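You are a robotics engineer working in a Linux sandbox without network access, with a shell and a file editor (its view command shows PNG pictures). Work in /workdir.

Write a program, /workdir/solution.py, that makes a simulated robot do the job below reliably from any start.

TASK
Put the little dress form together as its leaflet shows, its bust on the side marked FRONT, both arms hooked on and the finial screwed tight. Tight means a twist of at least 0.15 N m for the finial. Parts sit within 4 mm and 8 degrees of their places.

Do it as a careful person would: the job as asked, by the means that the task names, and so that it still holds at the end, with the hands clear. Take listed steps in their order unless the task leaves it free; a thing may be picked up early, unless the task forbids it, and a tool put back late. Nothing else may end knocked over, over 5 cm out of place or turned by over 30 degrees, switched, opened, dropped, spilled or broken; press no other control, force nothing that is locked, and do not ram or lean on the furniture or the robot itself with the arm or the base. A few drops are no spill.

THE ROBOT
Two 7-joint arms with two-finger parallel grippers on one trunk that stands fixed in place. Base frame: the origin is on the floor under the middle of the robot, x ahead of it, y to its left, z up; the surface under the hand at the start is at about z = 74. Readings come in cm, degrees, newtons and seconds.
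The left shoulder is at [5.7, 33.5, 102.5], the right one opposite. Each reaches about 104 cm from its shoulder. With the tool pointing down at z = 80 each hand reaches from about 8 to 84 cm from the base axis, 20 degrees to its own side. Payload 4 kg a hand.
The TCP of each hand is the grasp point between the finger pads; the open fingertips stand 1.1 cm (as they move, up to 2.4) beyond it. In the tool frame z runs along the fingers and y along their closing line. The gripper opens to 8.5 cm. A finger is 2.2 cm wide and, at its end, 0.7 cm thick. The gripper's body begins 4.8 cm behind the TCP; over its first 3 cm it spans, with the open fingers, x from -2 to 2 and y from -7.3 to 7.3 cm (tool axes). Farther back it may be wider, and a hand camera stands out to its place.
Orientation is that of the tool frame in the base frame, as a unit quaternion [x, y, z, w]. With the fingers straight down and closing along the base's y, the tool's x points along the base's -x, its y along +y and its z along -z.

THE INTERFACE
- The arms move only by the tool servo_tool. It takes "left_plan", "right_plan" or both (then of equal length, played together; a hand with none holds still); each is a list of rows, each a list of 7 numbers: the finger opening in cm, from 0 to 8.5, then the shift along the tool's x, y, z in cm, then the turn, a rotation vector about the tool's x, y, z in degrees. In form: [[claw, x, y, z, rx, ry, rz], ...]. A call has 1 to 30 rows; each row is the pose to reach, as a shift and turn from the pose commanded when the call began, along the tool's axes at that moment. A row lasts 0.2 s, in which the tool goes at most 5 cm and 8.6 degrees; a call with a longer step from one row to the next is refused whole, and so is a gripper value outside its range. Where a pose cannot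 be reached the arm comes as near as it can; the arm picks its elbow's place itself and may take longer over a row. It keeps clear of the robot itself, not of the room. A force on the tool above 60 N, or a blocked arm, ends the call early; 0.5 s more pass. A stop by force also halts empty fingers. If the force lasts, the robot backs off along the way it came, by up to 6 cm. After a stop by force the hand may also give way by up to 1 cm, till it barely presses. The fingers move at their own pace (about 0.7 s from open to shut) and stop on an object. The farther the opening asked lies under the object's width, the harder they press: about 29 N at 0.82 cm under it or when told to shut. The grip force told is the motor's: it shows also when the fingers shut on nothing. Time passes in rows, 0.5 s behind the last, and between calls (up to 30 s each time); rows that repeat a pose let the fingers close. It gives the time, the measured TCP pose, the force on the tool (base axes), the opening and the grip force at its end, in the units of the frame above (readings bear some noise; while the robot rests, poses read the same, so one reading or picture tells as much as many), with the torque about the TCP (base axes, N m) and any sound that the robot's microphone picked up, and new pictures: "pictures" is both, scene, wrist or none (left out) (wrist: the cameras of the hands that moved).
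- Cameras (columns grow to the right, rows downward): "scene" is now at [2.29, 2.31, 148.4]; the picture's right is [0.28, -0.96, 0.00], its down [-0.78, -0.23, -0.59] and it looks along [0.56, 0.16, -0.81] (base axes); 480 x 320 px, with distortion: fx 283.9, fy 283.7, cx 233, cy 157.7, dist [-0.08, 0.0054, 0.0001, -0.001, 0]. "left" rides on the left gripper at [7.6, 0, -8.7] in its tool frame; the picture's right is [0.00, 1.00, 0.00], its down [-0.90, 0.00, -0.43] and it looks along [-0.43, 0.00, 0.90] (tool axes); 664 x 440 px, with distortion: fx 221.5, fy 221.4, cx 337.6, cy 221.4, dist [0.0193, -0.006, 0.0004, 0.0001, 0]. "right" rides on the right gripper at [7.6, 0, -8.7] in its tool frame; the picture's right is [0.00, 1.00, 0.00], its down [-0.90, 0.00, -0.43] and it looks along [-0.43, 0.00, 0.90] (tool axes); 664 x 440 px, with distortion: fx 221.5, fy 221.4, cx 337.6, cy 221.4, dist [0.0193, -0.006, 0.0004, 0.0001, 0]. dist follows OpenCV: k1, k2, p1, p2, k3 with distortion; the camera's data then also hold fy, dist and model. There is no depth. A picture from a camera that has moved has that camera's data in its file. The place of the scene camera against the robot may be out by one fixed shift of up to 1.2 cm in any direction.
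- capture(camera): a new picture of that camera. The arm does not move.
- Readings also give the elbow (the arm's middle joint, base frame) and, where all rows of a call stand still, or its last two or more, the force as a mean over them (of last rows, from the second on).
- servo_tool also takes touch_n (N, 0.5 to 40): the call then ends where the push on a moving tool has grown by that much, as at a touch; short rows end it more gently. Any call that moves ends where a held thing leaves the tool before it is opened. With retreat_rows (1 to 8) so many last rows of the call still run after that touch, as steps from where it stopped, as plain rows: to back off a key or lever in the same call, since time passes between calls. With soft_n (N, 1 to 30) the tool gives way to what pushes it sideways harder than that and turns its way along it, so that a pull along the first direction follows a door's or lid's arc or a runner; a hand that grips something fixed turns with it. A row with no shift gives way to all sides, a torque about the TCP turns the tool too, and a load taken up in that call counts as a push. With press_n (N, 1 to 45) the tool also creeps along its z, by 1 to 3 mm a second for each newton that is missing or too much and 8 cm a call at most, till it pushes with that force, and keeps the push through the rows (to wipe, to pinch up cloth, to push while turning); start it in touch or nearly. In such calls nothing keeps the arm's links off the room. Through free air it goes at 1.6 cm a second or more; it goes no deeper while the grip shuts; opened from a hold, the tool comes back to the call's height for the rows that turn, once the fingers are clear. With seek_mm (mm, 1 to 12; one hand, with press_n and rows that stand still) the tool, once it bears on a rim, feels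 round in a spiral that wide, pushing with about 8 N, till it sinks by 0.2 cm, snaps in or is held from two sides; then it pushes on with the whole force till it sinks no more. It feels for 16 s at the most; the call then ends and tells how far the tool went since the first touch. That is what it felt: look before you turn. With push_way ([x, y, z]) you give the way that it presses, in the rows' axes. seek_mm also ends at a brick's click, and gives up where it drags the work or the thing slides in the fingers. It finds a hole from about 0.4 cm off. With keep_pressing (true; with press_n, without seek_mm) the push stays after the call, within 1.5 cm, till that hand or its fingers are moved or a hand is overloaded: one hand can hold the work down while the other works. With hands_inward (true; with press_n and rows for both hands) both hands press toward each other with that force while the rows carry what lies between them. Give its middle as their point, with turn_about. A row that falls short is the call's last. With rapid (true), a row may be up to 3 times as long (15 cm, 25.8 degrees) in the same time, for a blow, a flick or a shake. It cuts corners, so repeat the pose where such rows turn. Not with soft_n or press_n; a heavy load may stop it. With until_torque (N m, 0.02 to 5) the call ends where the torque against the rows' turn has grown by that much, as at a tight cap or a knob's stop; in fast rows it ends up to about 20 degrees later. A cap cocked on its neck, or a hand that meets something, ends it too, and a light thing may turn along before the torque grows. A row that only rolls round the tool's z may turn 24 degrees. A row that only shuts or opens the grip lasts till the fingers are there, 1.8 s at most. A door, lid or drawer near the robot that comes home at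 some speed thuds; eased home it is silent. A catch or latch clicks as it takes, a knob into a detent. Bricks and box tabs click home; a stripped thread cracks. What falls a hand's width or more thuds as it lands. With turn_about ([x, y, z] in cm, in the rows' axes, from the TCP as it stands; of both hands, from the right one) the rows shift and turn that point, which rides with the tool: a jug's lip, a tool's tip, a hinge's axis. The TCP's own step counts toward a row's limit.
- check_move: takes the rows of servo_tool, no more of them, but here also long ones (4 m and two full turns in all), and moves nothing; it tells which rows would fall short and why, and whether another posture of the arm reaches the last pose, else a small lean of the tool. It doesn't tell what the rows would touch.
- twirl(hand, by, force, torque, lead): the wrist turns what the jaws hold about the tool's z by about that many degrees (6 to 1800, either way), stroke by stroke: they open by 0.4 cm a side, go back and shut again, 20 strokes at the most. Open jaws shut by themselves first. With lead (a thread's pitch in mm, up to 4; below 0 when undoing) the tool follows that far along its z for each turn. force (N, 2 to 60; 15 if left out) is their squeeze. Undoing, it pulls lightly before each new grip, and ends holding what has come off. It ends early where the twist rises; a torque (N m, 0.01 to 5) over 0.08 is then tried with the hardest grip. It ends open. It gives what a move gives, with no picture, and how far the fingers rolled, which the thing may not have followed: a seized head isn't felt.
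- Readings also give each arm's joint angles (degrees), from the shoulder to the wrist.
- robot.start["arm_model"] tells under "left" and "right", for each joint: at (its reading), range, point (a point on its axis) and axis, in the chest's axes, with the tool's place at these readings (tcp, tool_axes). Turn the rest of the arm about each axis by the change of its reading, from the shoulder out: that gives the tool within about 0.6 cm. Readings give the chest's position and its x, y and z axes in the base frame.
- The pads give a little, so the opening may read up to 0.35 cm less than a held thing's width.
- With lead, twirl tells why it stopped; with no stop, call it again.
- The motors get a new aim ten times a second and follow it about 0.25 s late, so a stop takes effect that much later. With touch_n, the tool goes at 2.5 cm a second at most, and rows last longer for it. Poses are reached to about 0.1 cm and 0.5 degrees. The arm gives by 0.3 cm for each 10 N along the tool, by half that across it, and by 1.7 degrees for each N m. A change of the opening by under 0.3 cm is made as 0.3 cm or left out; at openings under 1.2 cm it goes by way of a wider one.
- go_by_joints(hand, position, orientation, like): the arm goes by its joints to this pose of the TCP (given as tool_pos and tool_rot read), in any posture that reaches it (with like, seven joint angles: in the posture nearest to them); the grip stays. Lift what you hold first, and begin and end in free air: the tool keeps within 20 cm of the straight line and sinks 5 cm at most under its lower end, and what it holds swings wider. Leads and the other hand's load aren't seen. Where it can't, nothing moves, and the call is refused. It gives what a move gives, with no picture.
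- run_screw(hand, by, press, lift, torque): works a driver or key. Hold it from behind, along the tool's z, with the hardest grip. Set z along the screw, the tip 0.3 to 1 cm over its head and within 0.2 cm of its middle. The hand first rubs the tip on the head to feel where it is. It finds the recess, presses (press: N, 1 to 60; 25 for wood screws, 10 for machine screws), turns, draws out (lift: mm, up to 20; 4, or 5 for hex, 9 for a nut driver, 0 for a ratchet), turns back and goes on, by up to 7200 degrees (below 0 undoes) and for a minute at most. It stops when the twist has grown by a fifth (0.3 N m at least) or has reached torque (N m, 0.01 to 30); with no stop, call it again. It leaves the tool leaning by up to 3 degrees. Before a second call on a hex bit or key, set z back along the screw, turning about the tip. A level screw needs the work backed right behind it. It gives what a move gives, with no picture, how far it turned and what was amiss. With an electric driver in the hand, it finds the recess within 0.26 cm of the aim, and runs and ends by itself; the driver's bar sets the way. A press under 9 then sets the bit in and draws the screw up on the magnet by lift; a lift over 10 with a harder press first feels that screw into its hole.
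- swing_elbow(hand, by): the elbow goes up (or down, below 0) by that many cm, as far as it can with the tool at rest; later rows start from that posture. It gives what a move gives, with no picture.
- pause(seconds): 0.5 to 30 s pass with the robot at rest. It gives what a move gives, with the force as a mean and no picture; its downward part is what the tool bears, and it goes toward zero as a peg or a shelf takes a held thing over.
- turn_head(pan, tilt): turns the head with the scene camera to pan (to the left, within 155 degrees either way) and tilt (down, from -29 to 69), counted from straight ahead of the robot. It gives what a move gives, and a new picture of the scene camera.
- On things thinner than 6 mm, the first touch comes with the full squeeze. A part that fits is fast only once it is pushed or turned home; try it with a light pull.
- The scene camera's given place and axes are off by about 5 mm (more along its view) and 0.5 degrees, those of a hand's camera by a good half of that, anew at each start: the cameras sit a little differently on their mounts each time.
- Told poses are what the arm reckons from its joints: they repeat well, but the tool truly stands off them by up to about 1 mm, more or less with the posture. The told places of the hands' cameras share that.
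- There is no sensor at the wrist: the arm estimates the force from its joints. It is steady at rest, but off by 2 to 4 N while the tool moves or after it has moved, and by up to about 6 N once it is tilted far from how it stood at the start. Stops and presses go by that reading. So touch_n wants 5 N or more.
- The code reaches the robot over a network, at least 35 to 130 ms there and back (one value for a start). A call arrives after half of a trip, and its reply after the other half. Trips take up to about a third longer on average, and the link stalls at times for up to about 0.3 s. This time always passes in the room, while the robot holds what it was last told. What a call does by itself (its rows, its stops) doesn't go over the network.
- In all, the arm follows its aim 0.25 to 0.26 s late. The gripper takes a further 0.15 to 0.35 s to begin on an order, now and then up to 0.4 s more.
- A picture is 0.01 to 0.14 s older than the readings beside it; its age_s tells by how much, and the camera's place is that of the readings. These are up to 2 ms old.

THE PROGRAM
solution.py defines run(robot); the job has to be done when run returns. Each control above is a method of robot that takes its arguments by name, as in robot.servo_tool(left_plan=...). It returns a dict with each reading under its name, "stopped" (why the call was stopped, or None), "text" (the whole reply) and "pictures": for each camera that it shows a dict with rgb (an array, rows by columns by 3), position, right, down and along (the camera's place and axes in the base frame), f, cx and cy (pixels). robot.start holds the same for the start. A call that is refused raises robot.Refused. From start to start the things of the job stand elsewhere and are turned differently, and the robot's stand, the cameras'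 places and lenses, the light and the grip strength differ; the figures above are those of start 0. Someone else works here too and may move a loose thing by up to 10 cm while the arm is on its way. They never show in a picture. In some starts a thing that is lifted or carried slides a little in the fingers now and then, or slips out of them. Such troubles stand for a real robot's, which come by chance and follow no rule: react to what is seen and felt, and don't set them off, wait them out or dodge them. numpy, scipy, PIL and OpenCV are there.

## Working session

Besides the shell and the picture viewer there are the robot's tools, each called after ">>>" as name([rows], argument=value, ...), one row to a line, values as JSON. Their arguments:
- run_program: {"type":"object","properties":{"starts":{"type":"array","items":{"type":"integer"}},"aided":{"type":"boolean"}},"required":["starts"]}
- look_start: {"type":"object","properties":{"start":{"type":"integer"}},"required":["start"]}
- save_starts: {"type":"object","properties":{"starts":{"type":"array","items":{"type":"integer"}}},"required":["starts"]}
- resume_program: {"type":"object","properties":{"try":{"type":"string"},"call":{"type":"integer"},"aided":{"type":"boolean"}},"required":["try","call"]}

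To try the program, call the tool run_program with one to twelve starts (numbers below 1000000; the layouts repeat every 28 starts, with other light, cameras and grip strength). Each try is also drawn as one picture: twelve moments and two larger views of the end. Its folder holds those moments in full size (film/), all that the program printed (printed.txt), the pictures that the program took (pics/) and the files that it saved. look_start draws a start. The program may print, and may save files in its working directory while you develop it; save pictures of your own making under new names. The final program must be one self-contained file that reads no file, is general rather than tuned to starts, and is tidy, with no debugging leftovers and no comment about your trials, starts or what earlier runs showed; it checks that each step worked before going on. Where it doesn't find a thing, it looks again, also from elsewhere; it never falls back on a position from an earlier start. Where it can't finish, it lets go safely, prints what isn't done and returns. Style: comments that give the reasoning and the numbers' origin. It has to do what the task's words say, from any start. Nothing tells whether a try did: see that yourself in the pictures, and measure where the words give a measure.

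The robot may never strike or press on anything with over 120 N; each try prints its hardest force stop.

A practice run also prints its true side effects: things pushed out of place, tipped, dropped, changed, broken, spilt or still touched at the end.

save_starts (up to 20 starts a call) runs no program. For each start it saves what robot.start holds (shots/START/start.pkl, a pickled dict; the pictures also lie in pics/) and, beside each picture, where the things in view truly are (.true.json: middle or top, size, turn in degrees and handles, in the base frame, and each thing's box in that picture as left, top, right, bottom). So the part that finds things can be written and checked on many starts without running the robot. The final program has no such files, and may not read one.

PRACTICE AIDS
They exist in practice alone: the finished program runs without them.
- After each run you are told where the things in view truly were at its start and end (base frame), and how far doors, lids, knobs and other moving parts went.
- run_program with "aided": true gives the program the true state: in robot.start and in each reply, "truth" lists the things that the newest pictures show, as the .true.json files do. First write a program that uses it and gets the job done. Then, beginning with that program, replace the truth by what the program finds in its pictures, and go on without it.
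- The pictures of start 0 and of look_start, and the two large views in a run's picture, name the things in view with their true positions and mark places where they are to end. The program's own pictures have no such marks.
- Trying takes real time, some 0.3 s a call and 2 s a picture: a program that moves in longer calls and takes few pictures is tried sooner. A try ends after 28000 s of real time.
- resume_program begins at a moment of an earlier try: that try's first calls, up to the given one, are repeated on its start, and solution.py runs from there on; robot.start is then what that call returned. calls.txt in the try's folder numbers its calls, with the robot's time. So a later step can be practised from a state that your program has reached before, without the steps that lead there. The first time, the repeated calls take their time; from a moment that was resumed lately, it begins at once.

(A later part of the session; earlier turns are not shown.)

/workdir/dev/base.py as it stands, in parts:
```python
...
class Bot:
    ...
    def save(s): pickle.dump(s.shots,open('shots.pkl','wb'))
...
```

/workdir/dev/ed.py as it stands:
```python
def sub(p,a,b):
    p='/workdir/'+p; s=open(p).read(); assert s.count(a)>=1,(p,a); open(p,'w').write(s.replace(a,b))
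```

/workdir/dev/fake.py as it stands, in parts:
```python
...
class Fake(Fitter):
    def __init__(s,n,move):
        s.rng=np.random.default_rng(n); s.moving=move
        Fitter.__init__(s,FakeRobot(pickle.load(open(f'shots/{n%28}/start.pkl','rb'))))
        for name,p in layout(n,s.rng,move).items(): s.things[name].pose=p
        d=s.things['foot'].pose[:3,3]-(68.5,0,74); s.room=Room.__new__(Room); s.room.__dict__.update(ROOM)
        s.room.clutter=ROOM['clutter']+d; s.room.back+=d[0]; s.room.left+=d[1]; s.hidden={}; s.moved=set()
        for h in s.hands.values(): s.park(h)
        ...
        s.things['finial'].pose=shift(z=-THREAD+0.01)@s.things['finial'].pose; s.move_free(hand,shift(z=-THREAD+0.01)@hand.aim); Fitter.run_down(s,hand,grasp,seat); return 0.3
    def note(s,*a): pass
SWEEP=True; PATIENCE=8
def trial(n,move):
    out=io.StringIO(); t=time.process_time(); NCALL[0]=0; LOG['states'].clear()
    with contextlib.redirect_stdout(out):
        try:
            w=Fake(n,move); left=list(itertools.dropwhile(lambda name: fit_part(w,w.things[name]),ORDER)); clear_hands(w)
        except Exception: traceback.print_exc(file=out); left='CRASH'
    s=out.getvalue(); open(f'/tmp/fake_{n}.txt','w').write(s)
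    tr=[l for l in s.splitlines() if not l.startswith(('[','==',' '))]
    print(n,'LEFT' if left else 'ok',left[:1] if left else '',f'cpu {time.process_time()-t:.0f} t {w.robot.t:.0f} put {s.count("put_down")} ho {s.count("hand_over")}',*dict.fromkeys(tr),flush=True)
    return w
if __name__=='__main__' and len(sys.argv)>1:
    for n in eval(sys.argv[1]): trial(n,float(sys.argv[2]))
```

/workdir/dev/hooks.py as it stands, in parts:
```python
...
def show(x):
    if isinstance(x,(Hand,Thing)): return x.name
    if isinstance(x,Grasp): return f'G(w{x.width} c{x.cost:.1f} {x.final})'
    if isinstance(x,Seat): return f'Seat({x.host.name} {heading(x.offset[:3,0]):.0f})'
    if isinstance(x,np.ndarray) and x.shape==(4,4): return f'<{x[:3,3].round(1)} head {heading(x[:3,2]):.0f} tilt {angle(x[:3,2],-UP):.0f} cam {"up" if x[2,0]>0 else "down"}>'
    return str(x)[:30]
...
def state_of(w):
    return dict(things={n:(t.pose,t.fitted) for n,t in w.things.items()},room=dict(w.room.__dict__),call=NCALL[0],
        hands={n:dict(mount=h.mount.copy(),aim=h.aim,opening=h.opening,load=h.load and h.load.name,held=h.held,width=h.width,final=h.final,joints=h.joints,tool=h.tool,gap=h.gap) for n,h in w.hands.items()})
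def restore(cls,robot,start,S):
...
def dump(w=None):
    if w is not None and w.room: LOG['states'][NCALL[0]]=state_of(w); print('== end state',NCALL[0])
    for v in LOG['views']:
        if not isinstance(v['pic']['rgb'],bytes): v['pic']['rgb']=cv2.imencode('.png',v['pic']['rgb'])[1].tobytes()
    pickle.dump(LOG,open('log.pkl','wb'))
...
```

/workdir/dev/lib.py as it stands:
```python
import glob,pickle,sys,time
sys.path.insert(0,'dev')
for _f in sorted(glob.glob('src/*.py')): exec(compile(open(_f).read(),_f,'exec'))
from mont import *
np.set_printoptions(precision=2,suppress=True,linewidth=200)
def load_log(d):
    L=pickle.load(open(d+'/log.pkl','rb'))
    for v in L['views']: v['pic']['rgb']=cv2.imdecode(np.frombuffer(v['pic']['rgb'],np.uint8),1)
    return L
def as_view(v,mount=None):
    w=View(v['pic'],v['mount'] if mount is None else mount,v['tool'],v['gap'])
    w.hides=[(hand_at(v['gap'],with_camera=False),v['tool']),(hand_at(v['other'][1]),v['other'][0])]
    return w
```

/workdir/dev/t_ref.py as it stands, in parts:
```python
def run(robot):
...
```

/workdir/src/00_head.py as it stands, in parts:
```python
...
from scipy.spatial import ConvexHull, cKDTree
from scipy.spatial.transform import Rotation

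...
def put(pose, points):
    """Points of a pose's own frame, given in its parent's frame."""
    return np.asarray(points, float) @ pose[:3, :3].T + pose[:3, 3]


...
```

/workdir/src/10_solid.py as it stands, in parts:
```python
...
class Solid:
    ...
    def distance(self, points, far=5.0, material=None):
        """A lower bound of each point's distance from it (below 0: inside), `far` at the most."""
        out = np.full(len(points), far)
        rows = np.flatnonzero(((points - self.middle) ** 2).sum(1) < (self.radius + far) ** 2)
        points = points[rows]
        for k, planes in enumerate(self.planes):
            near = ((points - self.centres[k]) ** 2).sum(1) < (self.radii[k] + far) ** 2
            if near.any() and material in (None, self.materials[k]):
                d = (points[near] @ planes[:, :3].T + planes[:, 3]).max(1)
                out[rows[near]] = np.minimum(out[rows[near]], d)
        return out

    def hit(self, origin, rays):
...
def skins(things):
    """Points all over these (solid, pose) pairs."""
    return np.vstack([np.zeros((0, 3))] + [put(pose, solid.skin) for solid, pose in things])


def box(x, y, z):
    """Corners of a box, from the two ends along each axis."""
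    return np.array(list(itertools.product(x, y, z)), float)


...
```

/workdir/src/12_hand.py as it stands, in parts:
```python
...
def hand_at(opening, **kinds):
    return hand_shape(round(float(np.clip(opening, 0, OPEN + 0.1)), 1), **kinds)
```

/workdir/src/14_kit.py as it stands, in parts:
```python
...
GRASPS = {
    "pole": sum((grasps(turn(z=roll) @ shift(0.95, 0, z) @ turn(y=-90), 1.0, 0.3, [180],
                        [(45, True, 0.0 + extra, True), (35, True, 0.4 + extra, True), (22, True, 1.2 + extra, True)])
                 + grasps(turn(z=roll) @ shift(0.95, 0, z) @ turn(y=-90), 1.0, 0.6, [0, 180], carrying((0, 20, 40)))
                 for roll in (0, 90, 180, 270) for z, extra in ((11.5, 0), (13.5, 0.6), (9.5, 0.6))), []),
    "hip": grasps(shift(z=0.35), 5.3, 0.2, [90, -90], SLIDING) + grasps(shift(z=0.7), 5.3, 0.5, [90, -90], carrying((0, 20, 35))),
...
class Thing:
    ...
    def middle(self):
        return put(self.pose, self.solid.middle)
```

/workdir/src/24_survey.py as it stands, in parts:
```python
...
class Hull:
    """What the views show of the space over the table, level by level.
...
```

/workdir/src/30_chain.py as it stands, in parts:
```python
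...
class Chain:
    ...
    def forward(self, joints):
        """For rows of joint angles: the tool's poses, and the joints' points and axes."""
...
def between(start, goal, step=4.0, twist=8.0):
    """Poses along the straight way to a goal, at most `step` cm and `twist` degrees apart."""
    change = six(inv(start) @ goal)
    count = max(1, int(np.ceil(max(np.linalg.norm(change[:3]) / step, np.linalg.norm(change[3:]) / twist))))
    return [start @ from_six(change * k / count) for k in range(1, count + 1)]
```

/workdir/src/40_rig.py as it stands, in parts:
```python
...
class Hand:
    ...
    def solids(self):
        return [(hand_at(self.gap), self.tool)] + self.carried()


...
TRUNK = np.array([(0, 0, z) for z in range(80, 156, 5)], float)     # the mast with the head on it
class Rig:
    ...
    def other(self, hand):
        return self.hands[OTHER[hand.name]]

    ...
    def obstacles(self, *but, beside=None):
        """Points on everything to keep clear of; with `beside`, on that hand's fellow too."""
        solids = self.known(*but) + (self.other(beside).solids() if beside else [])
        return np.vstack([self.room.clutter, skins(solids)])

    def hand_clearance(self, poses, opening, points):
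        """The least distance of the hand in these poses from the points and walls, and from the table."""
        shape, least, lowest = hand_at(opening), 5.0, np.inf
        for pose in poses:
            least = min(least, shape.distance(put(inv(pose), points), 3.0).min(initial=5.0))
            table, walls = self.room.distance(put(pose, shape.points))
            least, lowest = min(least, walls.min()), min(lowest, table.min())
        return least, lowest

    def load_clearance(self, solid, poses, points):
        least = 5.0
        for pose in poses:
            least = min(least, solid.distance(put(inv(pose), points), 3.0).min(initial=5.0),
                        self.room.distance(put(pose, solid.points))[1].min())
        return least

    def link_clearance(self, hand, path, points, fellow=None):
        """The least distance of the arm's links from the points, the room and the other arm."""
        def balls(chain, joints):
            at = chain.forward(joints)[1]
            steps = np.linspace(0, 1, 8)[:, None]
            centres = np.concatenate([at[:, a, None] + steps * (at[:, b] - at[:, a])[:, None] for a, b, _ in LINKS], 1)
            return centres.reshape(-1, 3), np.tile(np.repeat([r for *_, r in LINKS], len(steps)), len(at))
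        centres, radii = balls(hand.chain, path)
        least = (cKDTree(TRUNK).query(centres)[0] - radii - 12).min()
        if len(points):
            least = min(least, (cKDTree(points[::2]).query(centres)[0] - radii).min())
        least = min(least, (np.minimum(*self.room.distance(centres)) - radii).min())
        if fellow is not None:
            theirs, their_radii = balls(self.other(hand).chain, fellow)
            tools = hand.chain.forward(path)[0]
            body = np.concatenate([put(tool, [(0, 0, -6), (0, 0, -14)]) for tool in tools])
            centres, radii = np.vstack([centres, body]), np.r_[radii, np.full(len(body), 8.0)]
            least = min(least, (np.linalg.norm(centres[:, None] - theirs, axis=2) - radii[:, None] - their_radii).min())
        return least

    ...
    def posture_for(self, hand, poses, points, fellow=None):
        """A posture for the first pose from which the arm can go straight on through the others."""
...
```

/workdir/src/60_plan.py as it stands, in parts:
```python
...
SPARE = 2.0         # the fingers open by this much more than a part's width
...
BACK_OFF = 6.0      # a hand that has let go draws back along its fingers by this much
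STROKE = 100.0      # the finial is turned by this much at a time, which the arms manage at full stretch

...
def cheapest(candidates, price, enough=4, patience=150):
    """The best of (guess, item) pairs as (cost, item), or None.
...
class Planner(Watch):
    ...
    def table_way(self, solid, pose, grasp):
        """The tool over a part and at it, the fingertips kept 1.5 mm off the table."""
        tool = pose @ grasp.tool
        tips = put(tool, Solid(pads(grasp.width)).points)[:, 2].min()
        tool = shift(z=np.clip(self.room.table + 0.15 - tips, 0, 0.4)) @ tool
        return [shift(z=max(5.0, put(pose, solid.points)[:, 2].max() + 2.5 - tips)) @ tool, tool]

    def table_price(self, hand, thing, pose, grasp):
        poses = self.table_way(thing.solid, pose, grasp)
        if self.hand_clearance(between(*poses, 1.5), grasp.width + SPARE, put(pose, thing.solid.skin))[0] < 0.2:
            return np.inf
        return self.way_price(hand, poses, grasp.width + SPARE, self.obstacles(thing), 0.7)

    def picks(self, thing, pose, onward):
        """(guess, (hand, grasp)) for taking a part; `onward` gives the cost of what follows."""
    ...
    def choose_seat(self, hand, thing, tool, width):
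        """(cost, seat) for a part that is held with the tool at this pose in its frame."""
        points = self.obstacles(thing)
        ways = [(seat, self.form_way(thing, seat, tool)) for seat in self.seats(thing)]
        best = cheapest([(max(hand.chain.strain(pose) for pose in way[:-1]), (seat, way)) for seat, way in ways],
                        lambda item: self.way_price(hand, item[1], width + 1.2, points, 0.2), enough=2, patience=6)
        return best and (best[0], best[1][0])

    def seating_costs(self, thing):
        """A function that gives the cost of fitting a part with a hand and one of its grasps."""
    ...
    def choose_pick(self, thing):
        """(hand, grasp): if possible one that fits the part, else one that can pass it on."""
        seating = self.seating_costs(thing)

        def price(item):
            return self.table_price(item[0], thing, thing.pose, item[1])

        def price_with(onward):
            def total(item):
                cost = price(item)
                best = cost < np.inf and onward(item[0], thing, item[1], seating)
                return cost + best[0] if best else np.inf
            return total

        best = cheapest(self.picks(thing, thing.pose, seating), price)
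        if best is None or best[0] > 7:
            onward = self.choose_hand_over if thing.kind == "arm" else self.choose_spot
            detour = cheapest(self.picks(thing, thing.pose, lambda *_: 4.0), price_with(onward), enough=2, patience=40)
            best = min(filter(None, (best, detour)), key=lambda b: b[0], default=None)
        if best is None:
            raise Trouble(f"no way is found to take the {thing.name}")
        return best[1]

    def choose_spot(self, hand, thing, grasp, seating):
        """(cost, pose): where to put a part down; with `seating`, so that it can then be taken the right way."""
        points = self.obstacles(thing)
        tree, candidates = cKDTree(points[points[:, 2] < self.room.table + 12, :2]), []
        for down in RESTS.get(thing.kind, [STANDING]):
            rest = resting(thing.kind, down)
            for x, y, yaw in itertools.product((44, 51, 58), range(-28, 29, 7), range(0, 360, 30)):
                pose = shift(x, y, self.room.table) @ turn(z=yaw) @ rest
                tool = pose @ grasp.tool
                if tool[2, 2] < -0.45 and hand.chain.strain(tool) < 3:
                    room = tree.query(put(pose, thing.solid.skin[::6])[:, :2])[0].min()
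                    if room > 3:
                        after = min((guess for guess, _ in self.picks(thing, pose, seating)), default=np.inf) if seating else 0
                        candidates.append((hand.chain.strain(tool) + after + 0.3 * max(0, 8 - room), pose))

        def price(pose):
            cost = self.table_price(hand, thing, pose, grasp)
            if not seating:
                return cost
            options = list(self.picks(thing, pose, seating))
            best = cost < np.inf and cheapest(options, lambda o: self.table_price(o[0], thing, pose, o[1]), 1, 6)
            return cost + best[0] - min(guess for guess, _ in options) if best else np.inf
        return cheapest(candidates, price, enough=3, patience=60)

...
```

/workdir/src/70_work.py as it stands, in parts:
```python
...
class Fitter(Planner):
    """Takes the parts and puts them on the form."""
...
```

```bash
cd /workdir; python3 - <<'E'
exec(open('dev/ed.py').read())
sub('src/60_plan.py','''        best = cheapest(self.picks(thing, thing.pose, seating), price)
        if best is None or best[0] > 7:
            onward = self.choose_hand_over if thing.kind == "arm" else self.choose_spot
            detour = cheapest(self.picks(thing, thing.pose, lambda *_: 4.0), price_with(onward), enough=2, patience=40)
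            best = min(filter(None, (best, detour)), key=lambda b: b[0], default=None)
        if best is None:''','''        best = cheapest(self.picks(thing, thing.pose, seating), price)
        for onward in ([self.choose_hand_over] if thing.kind == "arm" else []) + [self.choose_spot]:
            if best is None or best[0] > DETOUR + 3 + 2 * DETOUR * (thing.kind == "arm" and onward == self.choose_spot):
                detour = cheapest(self.picks(thing, thing.pose, lambda *_: DETOUR), price_with(onward), enough=2, patience=40)
                best = min(filter(None, (best, detour)), key=lambda b: b[0], default=None)
        if best is None:''')
sub('src/60_plan.py','''        points = self.obstacles(thing)
        tree, candidates =''','''        points, seating = self.obstacles(thing), seating and self.with_hand_over(thing, seating)
        tree, candidates =''')
sub('src/60_plan.py','''    def choose_spot(self''','''    def with_hand_over(self, thing, seating):
        """Like `seating`, but an arm, which never lies as it must be held, may change hands first."""
        finals = [index for index, grasp in enumerate(GRASPS[thing.kind]) if grasp.final]
        if thing.kind != "arm":
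            return seating
        return lambda hand, _: DETOUR + min(seating(self.other(hand), index) for index in finals)

    def choose_spot(self''')
sub('src/60_plan.py','''STROKE = 100.0 ''','''DETOUR = 4.0        # what a second grasp costs, on the scale of the grasps' own costs
STROKE = 100.0 ''')
sub('src/10_solid.py','''        rows = np.flatnonzero(((points - self.middle) ** 2).sum(1) < (self.radius + far) ** 2)
        points = points[rows]
        for k, planes in enumerate(self.planes):
            near = ((points - self.centres[k]) ** 2).sum(1) < (self.radii[k] + far) ** 2
            if near.any() and material in (None, self.materials[k]):
                d = (points[near] @ planes[:, :3].T + planes[:, 3]).max(1)
                out[rows[near]] = np.minimum(out[rows[near]], d)
        return out
''','''        rows = np.flatnonzero(cdist([self.middle], points)[0] < self.radius + far)
        points = points[rows]
        near = cdist(self.centres, points) < self.radii[:, None] + far
        for k in np.flatnonzero(near.any(1)):
            if material in (None, self.materials[k]):
                d = (self.planes[k][:, :3] @ points[near[k]].T + self.planes[k][:, 3:]).max(0)
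                out[rows[near[k]]] = np.minimum(out[rows[near[k]]], d)
        return out
''')
sub('src/00_head.py','from scipy.spatial.transform','from scipy.spatial.distance import cdist\nfrom scipy.spatial.transform')
sub('src/40_rig.py','np.linalg.norm(centres[:, None] - theirs, axis=2)','cdist(centres, theirs)')
sub('src/40_rig.py','''        least = (cKDTree(TRUNK).query(centres)[0] - radii - 12).min()
        if len(points):
            least = min(least, (cKDTree(points[::2]).query(centres)[0] - radii).min())
''','''        least = (cdist(TRUNK, centres) - radii - 12).min()
        points = around(points, centres, radii.max() + 5)[::2]
        if len(points):
            least = min(least, (cKDTree(points, balanced_tree=False).query(centres, distance_upper_bound=12)[0] - radii).min())
''')
sub('src/40_rig.py','''        shape, least, lowest = hand_at(opening), 5.0, np.inf
''','''        shape, least, lowest = hand_at(opening), 5.0, np.inf
        points = around(points, np.vstack([put(pose, shape.points) for pose in poses]), 3.0)
''')
sub('src/40_rig.py','''        least = 5.0
        for pose in poses:''','''        least, points = 5.0, around(points, np.vstack([put(pose, solid.points) for pose in poses]), 3.0)
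        for pose in poses:''')
sub('src/10_solid.py','''def box(x, y, z):''','''def around(points, others, margin):
    """Those points that lie within a margin of the box round some others."""
    low, high = others.min(0) - margin, others.max(0) + margin
    for axis in (2, 1, 0):
        points = points[(points[:, axis] > low[axis]) & (points[:, axis] < high[axis])]
    return points


def box(x, y, z):''')
E
python3 - <<'E'
import cProfile,pstats,sys
sys.argv=['x']
exec(open('/workdir/dev/fake.py').read())
cProfile.run('trial(11,0)','/tmp/p'); pstats.Stats('/tmp/p').sort_stats('tottime').print_stats(16)
E
grep -v go_to /tmp/fake_11.txt | grep -v ==
```

```text
11 ok  cpu 39 t 930 put 3 ho 2
Fri Dec 25 01:46:22 2026    /tmp/p

         13423892 function calls (13398515 primitive calls) in 38.708 seconds

   Ordered by: internal time
   List reduced from 537 to 16 due to restriction <16>

   ncalls  tottime  percall  cumtime  percall filename:lineno(function)
    25540    4.465    0.000    6.236    0.000 src/30_chain.py:17(forward)
     6243    2.309    0.000   12.194    0.002 src/30_chain.py:29(solve)
    16133    2.087    0.000    3.890    0.000 src/10_solid.py:20(distance)
   179662    1.889    0.000    1.979    0.000 src/00_head.py:49(put)
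     4289    1.715    0.000    2.023    0.000 src/10_solid.py:68(around)
   293600    1.498    0.000    1.498    0.000 {method 'reduce' of 'numpy.ufunc' objects}
        9    0.967    0.107    6.867    0.763 src/60_plan.py:163(choose_spot)
    60450    0.963    0.000    1.208    0.000 src/00_head.py:35(turn)
    35239    0.854    0.000    0.854    0.000 {built-in method scipy.spatial._distance_pybind.cdist_euclidean}
    93715    0.570    0.000    4.477    0.000 src/30_chain.py:45(strain)
    66416    0.531    0.000    2.631    0.000 src/00_head.py:81(angle)


[0 t=0 cpu=0] park left
[1 t=5 cpu=1] park right
[2 t=9 cpu=4] pick pole right G(w1.0 c0.7 False)
[11 t=29 cpu=6] put_down right <[ 49.8 -38.   76.3] head 120 tilt 85 cam down>
[19 t=51 cpu=6] pick pole left G(w1.0 c0.0 True)
[20 t=52 cpu=6] park right
[30 t=84 cpu=7] insert left Seat(foot 180)
[44 t=129 cpu=10] pick hip left G(w5.3 c0.0 False)
[54 t=161 cpu=12] put_down left <[44. 14. 74.] head 0 tilt 180 cam down>
[61 t=185 cpu=13] pick hip right G(w5.3 c0.0 True)
[62 t=187 cpu=13] park left
[73 t=212 cpu=13] insert right Seat(pole 180)
[86 t=242 cpu=14] pick waist left G(w4.4 c0.0 True)
[96 t=269 cpu=15] insert left Seat(pole 0)
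[109 t=304 cpu=18] pick bust right G(w2.65 c0.3 True)
[118 t=323 cpu=18] insert right Seat(pole 0)
[118 t=323 cpu=18] park left
[131 t=353 cpu=21] pick arm 1 right G(w1.55 c0.0 False)
[142 t=390 cpu=22] hand_over right <[ 49. -14.  85.] head 90 tilt 40 cam down> G(w1.8 c0.0 True)
[155 t=423 cpu=22] park right
[156 t=427 cpu=22] insert left Seat(bust 180)
[169 t=459 cpu=25] pick arm 2 right G(w1.55 c0.0 False)
[180 t=497 cpu=26] put_down right <[ 39.7 -21.8  74.8] head -157 tilt 92 cam down>
[187 t=520 cpu=27] pick arm 2 left G(w1.55 c0.0 False)
[188 t=522 cpu=27] park right
[198 t=553 cpu=28] hand_over left <[49.  0. 85.] head -90 tilt 40 cam down> G(w1.8 c0.0 True)
[211 t=586 cpu=28] park left
[212 t=590 cpu=28] insert right Seat(bust 0)
[225 t=631 cpu=30] pick cap left G(w2.8 c0.5 True)
[235 t=659 cpu=30] insert left Seat(pole 105)
[249 t=710 cpu=33] pick finial right G(w2.45 c0.0 True)
[258 t=730 cpu=33] insert right Seat(pole -15)
[258 t=730 cpu=33] park left
[272 t=773 cpu=36] tighten
[272 t=773 cpu=36] park left
   grip force [0, 0]   grip force [0, 0]   grip force [0, 0]   grip force [0, 0]   grip force [0, 0]   grip force [0, 0]   grip force [0, 0]   grip force [0, 0]   grip force [0, 0][330 t=912 cpu=38] park left
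[333 t=924 cpu=38] park right
```

```bash
cd /workdir; python3 - <<'E'
exec(open('dev/ed.py').read())
sub('src/60_plan.py','''        for onward in ([self.choose_hand_over] if thing.kind == "arm" else []) + [self.choose_spot]:
            if best is None or best[0] > DETOUR + 3 + 2 * DETOUR * (thing.kind == "arm" and onward == self.choose_spot):
''','''        for count, onward in enumerate([self.choose_hand_over] * (thing.kind == "arm") + [self.choose_spot], 1):
            if best is None or best[0] > count * (DETOUR + 3):
''')
E
sed -i 's/^SWEEP=True/SWEEP=False/' dev/fake.py
(python3 dev/fake.py "range(0,28,2)" 0 > /tmp/f0.txt 2>&1 &  python3 dev/fake.py "range(1,28,2)" 0 > /tmp/f1.txt 2>&1; wait); cat /tmp/f0.txt /tmp/f1.txt | cut -c1-400
```

```text
0 ok  cpu 45 t 885 put 1 ho 2
2 ok  cpu 49 t 998 put 3 ho 2
4 ok  cpu 32 t 907 put 2 ho 2
6 LEFT ['arm 2'] cpu 55 t 464 put 1 ho 8 Trouble: the left arm finds no clear way.
8 LEFT ['arm 2'] cpu 48 t 526 put 2 ho 1 Trouble: the left arm finds no clear way.
10 ok  cpu 27 t 831 put 1 ho 2
12 ok  cpu 26 t 833 put 1 ho 2
14 ok  cpu 47 t 863 put 1 ho 2
16 ok  cpu 50 t 932 put 2 ho 2
18 LEFT ['hip'] cpu 10 t 133 put 1 ho 0 Trouble: no way is found to take the hip.
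20 LEFT ['waist'] cpu 13 t 143 put 0 ho 0 Trouble: no way is found to take the waist.
22 ok  cpu 41 t 904 put 2 ho 2
24 ok  cpu 40 t 796 put 0 ho 2
26 ok  cpu 33 t 829 put 1 ho 2
1 LEFT ['pole'] cpu 8 t 11 put 0 ho 0 Trouble: no way is found to take the pole.
3 ok  cpu 28 t 784 put 0 ho 2
5 LEFT ['waist'] cpu 7 t 146 put 0 ho 0 Trouble: no way is found to take the waist.
7 LEFT ['hip'] cpu 11 t 94 put 0 ho 0 Trouble: the right arm finds no clear way.
9 ok  cpu 32 t 942 put 2 ho 2
11 ok  cpu 39 t 930 put 3 ho 2
13 ok  cpu 34 t 900 put 2 ho 2
15 ok  cpu 43 t 874 put 1 ho 2
17 LEFT ['arm 2'] cpu 37 t 484 put 1 ho 1 Trouble: the left arm finds no clear way.
19 ok  cpu 35 t 921 put 2 ho 2
21 LEFT ['bust'] cpu 18 t 287 put 1 ho 0 Trouble: the left arm finds no clear way.
23 ok  cpu 26 t 843 put 1 ho 2
25 LEFT ['arm 2'] cpu 47 t 496 put 1 ho 1 Trouble: the left arm finds no clear way.
27 ok  cpu 51 t 902 put 2 ho 2
```

```bash
cd /workdir; for n in 6 8 7 17 21 25; do echo "--- $n"; grep -v == /tmp/fake_$n.txt | grep -m1 -B5 Trouble; done; for n in 18 20 1 5; do echo "--- $n"; grep -v == /tmp/fake_$n.txt | grep -m1 -B3 Trouble; done
```

```text
--- 6
[142 t=395 cpu=143] go_to left <[ 64.7 -33.   81.8] head -44 tilt 42 cam up>
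[142 t=395 cpu=143] park right
[157 t=434 cpu=148] hand_over left <[49.  0. 85.] head -90 tilt 60 cam up> G(w1.8 c0.0 True)
[157 t=434 cpu=148] go_to left <[49.  0. 85.] head -90 tilt 60 cam up>
[157 t=434 cpu=153] park right
Trouble: the left arm finds no clear way.
--- 8
[167 t=481 cpu=211] go_to right <[55.1 -3.4 94.9] head 15 tilt 50 cam down>
[175 t=501 cpu=212] pick arm 2 left G(w1.55 c0.7 False)
[176 t=503 cpu=212] go_to left <[ 47.3 -23.5  81.9] head 8 tilt 23 cam up>
[176 t=503 cpu=212] park right
[178 t=513 cpu=214] park right
Trouble: the left arm finds no clear way.
--- 7
[15 t=48 cpu=47] go_to right <[56.  -7.8 80. ] head -15 tilt 50 cam down>
[24 t=68 cpu=48] pick hip right G(w5.3 c0.0 True)
[25 t=70 cpu=48] go_to right <[49.5 21.7 83.2] head -25 tilt 44 cam down>
[25 t=70 cpu=48] park left
[27 t=75 cpu=49] park left
Trouble: the right arm finds no clear way.
--- 17
[151 t=435 cpu=219] go_to right <[52.7 -3.1 93.1] head -15 tilt 78 cam up>
[160 t=459 cpu=220] pick arm 2 left G(w1.55 c1.3 False)
[161 t=461 cpu=220] go_to left <[ 50.6 -31.   81.8] head 2 tilt 42 cam down>
[161 t=461 cpu=220] park right
[164 t=470 cpu=221] park right
Trouble: the left arm finds no clear way.
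--- 21
[76 t=211 cpu=282] go_to right <[ 78.5 -38.   88.7] head 50 tilt 28 cam down>
[83 t=225 cpu=282] insert right Seat(pole 0)
[83 t=225 cpu=282] go_to right <[ 67.9  -9.7 110.2] head -30 tilt 28 cam down>
[83 t=225 cpu=282] park left
[91 t=255 cpu=283] go_to left <[ 61.9 -13.8  95.6] head 30 tilt 78 cam up>
Trouble: the left arm finds no clear way.
--- 25
[157 t=452 cpu=339] go_to right <[55.3 -3.2 95. ] head 15 tilt 50 cam down>
[165 t=472 cpu=340] pick arm 2 left G(w1.55 c0.7 False)
[166 t=473 cpu=340] go_to left <[ 52.9 -26.4  81.9] head -11 tilt 23 cam up>
[166 t=473 cpu=340] park right
[168 t=483 cpu=343] park right
Trouble: the left arm finds no clear way.
--- 18
[29 t=81 cpu=383] insert right Seat(foot 180)
[29 t=81 cpu=383] go_to right <[62.  -5.  91.8] head 0 tilt 45 cam down>
[33 t=98 cpu=385] go_to left <[61.5  2.6 80.1] head -75 tilt 50 cam down>
Trouble: no way is found to take the hip.
--- 20
[34 t=93 cpu=394] insert right Seat(pole 180)
[34 t=93 cpu=394] go_to right <[ 63.5 -10.8 103. ] head 90 tilt 44 cam down>
[38 t=103 cpu=395] go_to left <[ 50.  -10.   99.3] head 0 tilt 50 cam down>
Trouble: no way is found to take the waist.
--- 1
[0 t=0 cpu=0] park left
[1 t=6 cpu=1] park right
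Trouble: no way is found to take the pole.
--- 5
[35 t=94 cpu=40] go_to left <[ 63.5   0.8 103. ] head -90 tilt 44 cam down>
[35 t=94 cpu=40] park right
[41 t=113 cpu=41] go_to right <[50.1 -0.1 99.3] head 0 tilt 50 cam down>
Trouble: no way is found to take the waist.
```

```bash
cd /workdir; python3 - <<'E'
exec(open('dev/ed.py').read())
sub('dev/fake.py','''    def note(s,*a): pass
''','''    def note(s,*a): pass
    def travel(s,hand,joints):
        S=state_of(s)
        try: Fitter.travel(s,hand,joints)
        except Trouble:
            if not hasattr(s,'dumped'): s.dumped=1; pickle.dump((s.robot.start,state_of(s),hand.name,joints),open(f'/tmp/way_{s.n}.pkl','wb'))
            raise
    def advance(s,thing):
        S=state_of(s)
        try: Fitter.advance(s,thing)
        except Moved: raise
        except Trouble:
            if not hasattr(s,'dumped2'): s.dumped2=1; pickle.dump((s.robot.start,S,thing.name),open(f'/tmp/adv_{s.n}.pkl','wb'))
            raise
''')
sub('dev/fake.py','s.moving=move','s.moving=move; s.n=n')
sub('dev/fake.py','PATIENCE=8','PATIENCE=6')
E
(python3 dev/fake.py "[6,8,18,20,1]" 0 > /tmp/f0.txt 2>&1 &  python3 dev/fake.py "[7,17,21,5]" 0 > /tmp/f1.txt 2>&1; wait)
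cat > /tmp/a.py <<'E'
exec(open('dev/lib.py').read()); exec(open('dev/hooks.py').read())
for n in eval(sys.argv[1]):
    start,S,hn,goal=pickle.load(open(f'/tmp/way_{n}.pkl','rb')); w=restore(Fitter,None,start,S); h=w.hands[hn]; o=w.other(h)
    print('---',n,hn,'other',show(o.tool),o.joints)
    for j in (h.joints,goal):
        t=h.chain.forward(j)[0][0]; P=w.obstacles(); Q=skins(o.solids())
        print(j,show(t),'links',np.round([w.link_clearance(h,j[None],P),w.link_clearance(h,j[None],Q),w.link_clearance(h,j[None],Q[:0],o.joints)],1),'hand',np.round([w.hand_clearance([t],h.gap,P),w.hand_clearance([t],h.gap,Q)],1).ravel())
E
python3 /tmp/a.py "[6,8,7,17,21]"
```

```text
--- 6 left other <[ 38. -33. 105.] head 28 tilt 0 cam down> [-19.27   3.12 -20.06 102.9    1.12  74.17 -91.04]
[ 41.08  70.92 -26.03  46.14  50.84  28.29 -43.77] <[ 64.7 -33.   81.8] head -44 tilt 42 cam up> links [10.2 10.2 10.2] hand [3.  5.2 5.  5.2]
[ -5.53  52.06 -20.14 108.7  -77.37  45.09  92.8 ] <[49.  0. 85.] head -90 tilt 60 cam up> links [6.9 6.9 6.9] hand [5.  8.2 5.  8.2]
--- 8 left other <[ 38. -33. 105.] head 28 tilt 0 cam up> [-19.28   3.1  -20.06 102.9    1.1   74.19  88.95]
[-11.23  47.98 -27.8   71.79 -33.88  61.24  99.07] <[63.5  6.5 98.2] head -90 tilt 50 cam up> links [9. 9. 9.] hand [ 5.  22.8  5.  22.8]
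[ 57.32  61.3  -14.95  53.77  39.36  63.93 -72.05] <[ 47.3 -23.5  81.9] head 8 tilt 23 cam up> links [ 5.6 -2.2  1.8] hand [5. 6. 3. 6.]
--- 7 right other <[ 38.  33. 105.] head -28 tilt 0 cam down> [-19.33   3.1  -20.05 102.92   1.11  74.17 -91.01]
[ 31.78  53.25 -25.28 112.38 104.87  62.65  27.68] <[56.  -7.8 80. ] head -15 tilt 50 cam down> links [10.3 10.3 10.3] hand [5.  4.6 5.  4.6]
[ 63.72  70.19 -18.05  43.51  61.56  82.39  66.47] <[49.5 21.7 83.2] head -25 tilt 44 cam down> links [ 2.7 -2.6  2.7] hand [5.  7.8 3.  7.8]
--- 17 left other <[ 38. -33. 105.] head 28 tilt 0 cam down> [-19.29   3.14 -20.05 102.88   1.12  74.19 -91.02]
[ -5.56  48.31 -26.66  70.61 -35.01  58.28  96.24] <[63.5  1.5 98.2] head -90 tilt 50 cam up> links [7. 7. 7.] hand [ 5.  22.8  5.  22.8]
[ 63.69  72.25 -20.85  40.94  66.86  68.05  73.18] <[ 50.6 -31.   81.8] head 2 tilt 42 cam down> links [ 2.7 -2.5  2.7] hand [5.  5.8 5.  5.8]
--- 21 left other <[ 67.9  -9.7 110.2] head -30 tilt 28 cam down> [ 29.15  39.66  -6.42  45.83  29.26  82.24 115.54]
[-19.23   3.12 -20.05 102.91   1.12  74.16  88.9 ] <[ 38.  33. 105.] head -28 tilt 0 cam up> links [9.3 9.3 9.3] hand [ 5.  29.9  5.  29.9]
[  65.03   72.43    2.41   42.16   75.22   87.93 -114.68] <[ 61.9 -13.8  95.6] head 30 tilt 78 cam up> links [2. 2. 2.] hand [ 3.  18.2  3.  18.2]
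```

```bash
cd /workdir; cat > dev/plot.py <<'E'
def plan_view(w,extra=(),path='pics/plan.png',s=9):
    im=np.full((int(70*s),int(130*s),3),255,np.uint8)
    def px(p): return np.c_[(65-p[:,1])*s,(100-p[:,0])*s].astype(int)
    for u,v in px(w.room.clutter): cv2.circle(im,(int(u),int(v)),1,(160,160,160),-1)
    for t in w.things.values():
        if t.pose is None: continue
        for u,v in px(put(t.pose,t.solid.skin)): cv2.circle(im,(int(u),int(v)),1,(200,120,40) if t.fitted else (40,40,200),-1)
        u,v=px(t.middle[None])[0]; cv2.putText(im,f'{t.name} {t.middle[0]:.0f},{t.middle[1]:.0f}',(int(u),int(v)),0,0.4,(0,0,0))
    for P in extra:
        for u,v in px(P): cv2.circle(im,(int(u),int(v)),1,(40,160,40),-1)
    cv2.line(im,(0,int((100-w.room.back)*s)),(2000,int((100-w.room.back)*s)),(0,0,0))
    if path: cv2.imwrite(path,im)
    return im
E
cat > /tmp/b.py <<'E'
exec(open('dev/lib.py').read()); exec(open('dev/hooks.py').read()); exec(open('dev/plot.py').read())
ims=[]
for n in eval(sys.argv[1]):
    start,S,name=pickle.load(open(f'/tmp/adv_{n}.pkl','rb')); w=restore(Fitter,None,start,S); th=w.things[name]
    print('---',n,name,th.middle); ims.append(plan_view(w,path=None,s=6)); seating=w.seating_costs(th)
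    for guess,(h,g) in sorted(w.picks(th,th.pose,lambda *_:4.0),key=lambda c:c[0])[:int(sys.argv[2])]:
        poses=w.table_way(th.solid,th.pose,g); line=between(*poses,1.5); P=w.obstacles(th)
        c=w.table_price(h,th,th.pose,g)
        print(round(guess,1),h.name,show(th.pose@g.tool),'own',np.round(w.hand_clearance(line,g.width+SPARE,put(th.pose,th.solid.skin)),1),'rest',np.round(w.hand_clearance(line,g.width+SPARE,P),1),'posture',w.posture_for(h,poses,P) is not None,c,c<np.inf and (w.choose_spot(h,th,g,seating) or [None])[0])
while len(ims)%2: ims.append(ims[0]*0)
cv2.imwrite('pics/plan.png',np.vstack([np.hstack(ims[k:k+2]) for k in range(0,len(ims),2)]))
E
python3 /tmp/b.py "[18,20,5,1]" 12
```

```text
--- 18 hip [77.   1.3 76.3]
4.8 right <[76.9  0.5 76.6] head 85 tilt 44 cam down> own [0.1 0.8] rest [0.1 0.8] posture True inf False
5.6 right <[76.9  0.2 76.5] head 85 tilt 52 cam down> own [-0.1  0.6] rest [-0.3  0.6] posture True inf False
6.3 right <[76.9  0.6 77. ] head 85 tilt 35 cam up> own [0.5 1.2] rest [0.5 1.2] posture True inf False
6.3 right <[76.9  0.6 77. ] head 85 tilt 35 cam down> own [0.5 1.2] rest [0.5 1.2] posture True inf False
--- 20 waist [63.6  0.  75.3]
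4.0 left <[63.1 -0.  76.6] head 1 tilt 44 cam down> own [1.  0.7] rest [-0.   0.7] posture True inf False
4.0 right <[63.1 -0.  76.6] head 1 tilt 44 cam down> own [1.  0.7] rest [-0.   0.7] posture True inf False
4.0 left <[63.6  0.  76.5] head -179 tilt 0 cam down> own [1.  0.7] rest [-0.7  0.7] posture True inf False
4.0 left <[63.6 -0.  76.5] head 1 tilt 0 cam down> own [1.  0.7] rest [-0.7  0.7] posture True inf False
4.0 right <[63.6 -0.  76.5] head 1 tilt 0 cam down> own [1.  0.7] rest [-0.7  0.7] posture True inf False
4.0 right <[63.6  0.  76.5] head -179 tilt 0 cam down> own [1.  0.7] rest [-0.7  0.7] posture True inf False
4.7 left <[63.7  0.  76.7] head 1 tilt 20 cam down> own [1.  0.7] rest [-0.5  0.7] posture True inf False
4.7 left <[63.7  0.  76.7] head 1 tilt 20 cam up> own [1.  0.7] rest [-0.5  0.7] posture True inf False
4.7 right <[63.7  0.  76.7] head 1 tilt 20 cam down> own [1.  0.7] rest [-0.5  0.7] posture True inf False
4.7 right <[63.7  0.  76.7] head 1 tilt 20 cam up> own [1.  0.7] rest [-0.5  0.7] posture True inf False
5.0 left <[62.8 -0.  76.5] head 1 tilt 52 cam down> own [1.  0.7] rest [0.  0.7] posture True inf False
5.0 right <[62.8 -0.  76.5] head 1 tilt 52 cam down> own [1.  0.7] rest [0.  0.7] posture True inf False
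--- 5 waist [82.2 29.5 75.3]
4.0 left <[81.9 29.1 76.6] head 47 tilt 44 cam down> own [-2.9  0.7] rest [-2.9  0.7] posture True inf False
5.0 left <[81.6 28.9 76.5] head 47 tilt 52 cam down> own [-2.7  0.7] rest [-2.7  0.7] posture True inf False
5.2 left <[81.8 29.1 76.7] head 47 tilt 35 cam down> own [-2.9  0.7] rest [-2.9  0.7] posture True inf False
5.2 left <[81.8 29.1 76.7] head 47 tilt 35 cam up> own [-2.9  0.7] rest [-2.9  0.7] posture True inf False
5.5 left <[82.3 29.6 76.7] head 47 tilt 20 cam down> own [-3.4  0.7] rest [-3.4  0.7] posture True inf False
5.5 left <[82.3 29.6 76.7] head 47 tilt 20 cam up> own [-3.4  0.7] rest [-3.4  0.7] posture True inf False
--- 1 pole [63.4 26.2 75.3]
4.0 left <[62.9 25.  76.7] head 68 tilt 50 cam up> own [1.  0.5] rest [-0.2  0.5] posture True inf False
4.0 left <[63.4 26.2 76.8] head 68 tilt 5 cam up> own [1.  0.4] rest [-0.8  0.4] posture True inf False
4.0 left <[63.4 26.2 76.8] head 68 tilt 5 cam down> own [1.  0.4] rest [-0.8  0.4] posture True inf False
4.0 left <[62.6 24.3 76.6] head 68 tilt 5 cam up> own [1.  0.2] rest [-0.6  0.2] posture True inf False
4.0 left <[62.6 24.3 76.6] head 68 tilt 5 cam down> own [1.  0.2] rest [-0.6  0.2] posture True inf False
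4.0 left <[64.1 28.  76.9] head 68 tilt 5 cam up> own [1.  0.5] rest [-0.3  0.5] posture True inf False
4.0 left <[64.1 28.  76.9] head 68 tilt 5 cam down> own [1.  0.5] rest [-0.3  0.5] posture True inf False
4.0 right <[62.9 25.  76.7] head 68 tilt 50 cam up> own [1.  0.5] rest [-0.2  0.5] posture True inf False
4.4 left <[63.1 25.4 76.9] head 68 tilt 40 cam up> own [1.  0.5] rest [-0.6  0.5] posture True inf False
4.4 right <[63.1 25.4 76.9] head 68 tilt 40 cam up> own [1.  0.5] rest [-0.6  0.5] posture True inf False
4.6 left <[62.2 23.2 76.6] head 68 tilt 50 cam up> own [1.  0.3] rest [0.5 0.3] posture True inf False
4.6 left <[63.7 26.9 76.9] head 68 tilt 50 cam up> own [1.  0.7] rest [-0.6  0.7] posture True inf False
```

View /workdir/pics/plan.png

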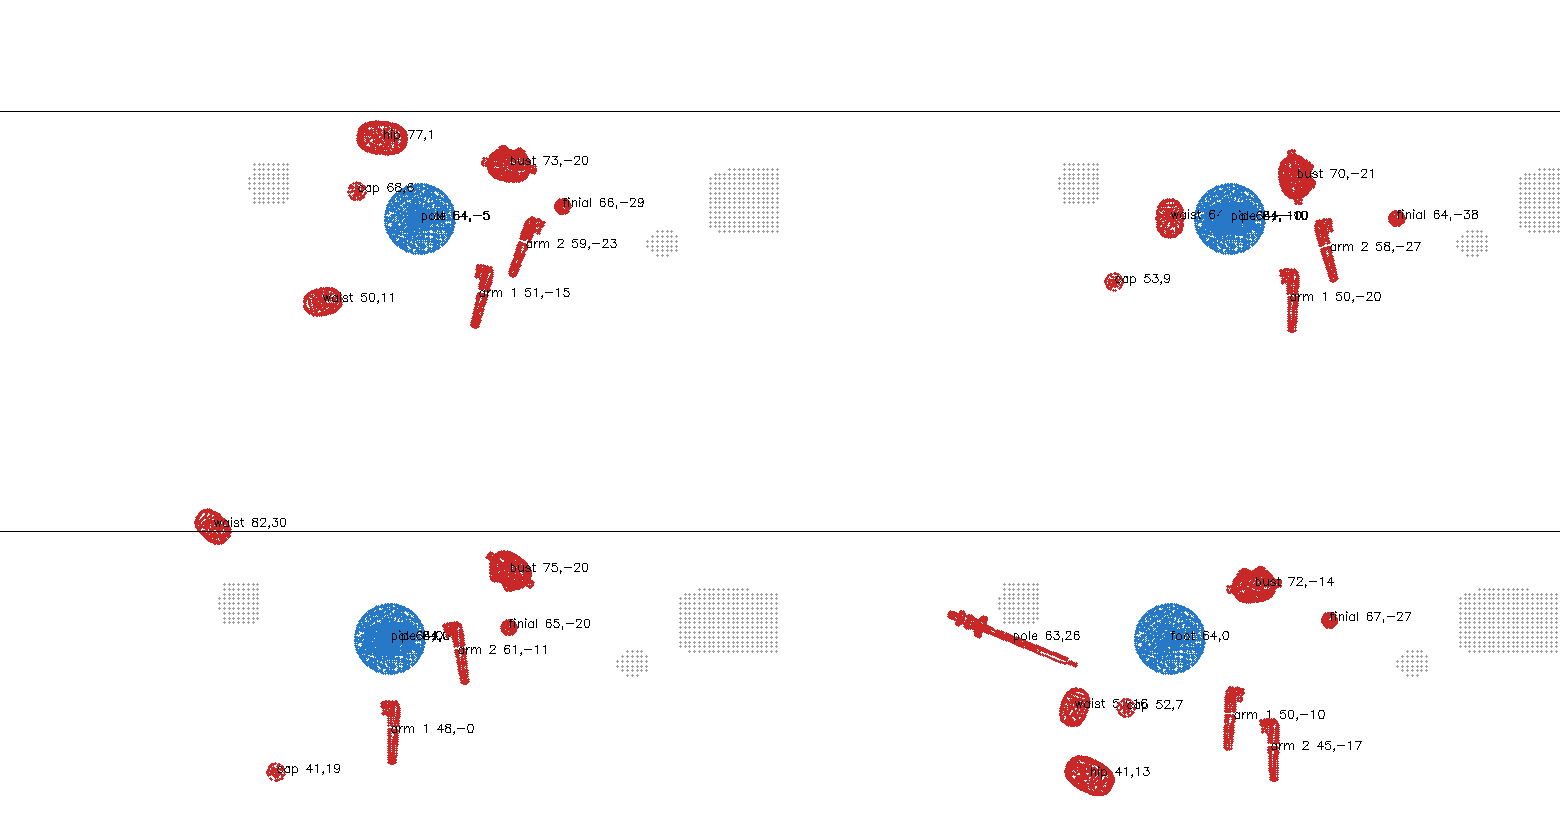

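```bash
cd /workdir; cat > /tmp/c.py <<'E'
exec(open('dev/lib.py').read()); exec(open('dev/hooks.py').read())
ims=[]
for r in ('020_start11','020_start16','012_start12'):
    L=load_log('runs/'+r); vs=[as_view(v,L['views'][12]['mount'] if False else None) for v in L['views'][:10]]
    t=time.time(); H=Hull(vs,74.0); print(time.time()-t)
    im=np.dstack([H.full[0],H.full[0],H.full[0]*(H.count[0]>0)])[::-1,::-1]
    ims.append(cv2.resize((255*im).astype(np.uint8),None,fx=2,fy=2,interpolation=0))
    np.save(f'/tmp/full_{r}.npy',H.full[0])
ims.append(ims[0]*0)
cv2.imwrite('pics/plan.png',np.vstack([np.hstack(ims[:2]),np.hstack(ims[2:])]))
E
python3 /tmp/c.py
```

```text
8.059682846069336
6.296639442443848
5.449805498123169
```

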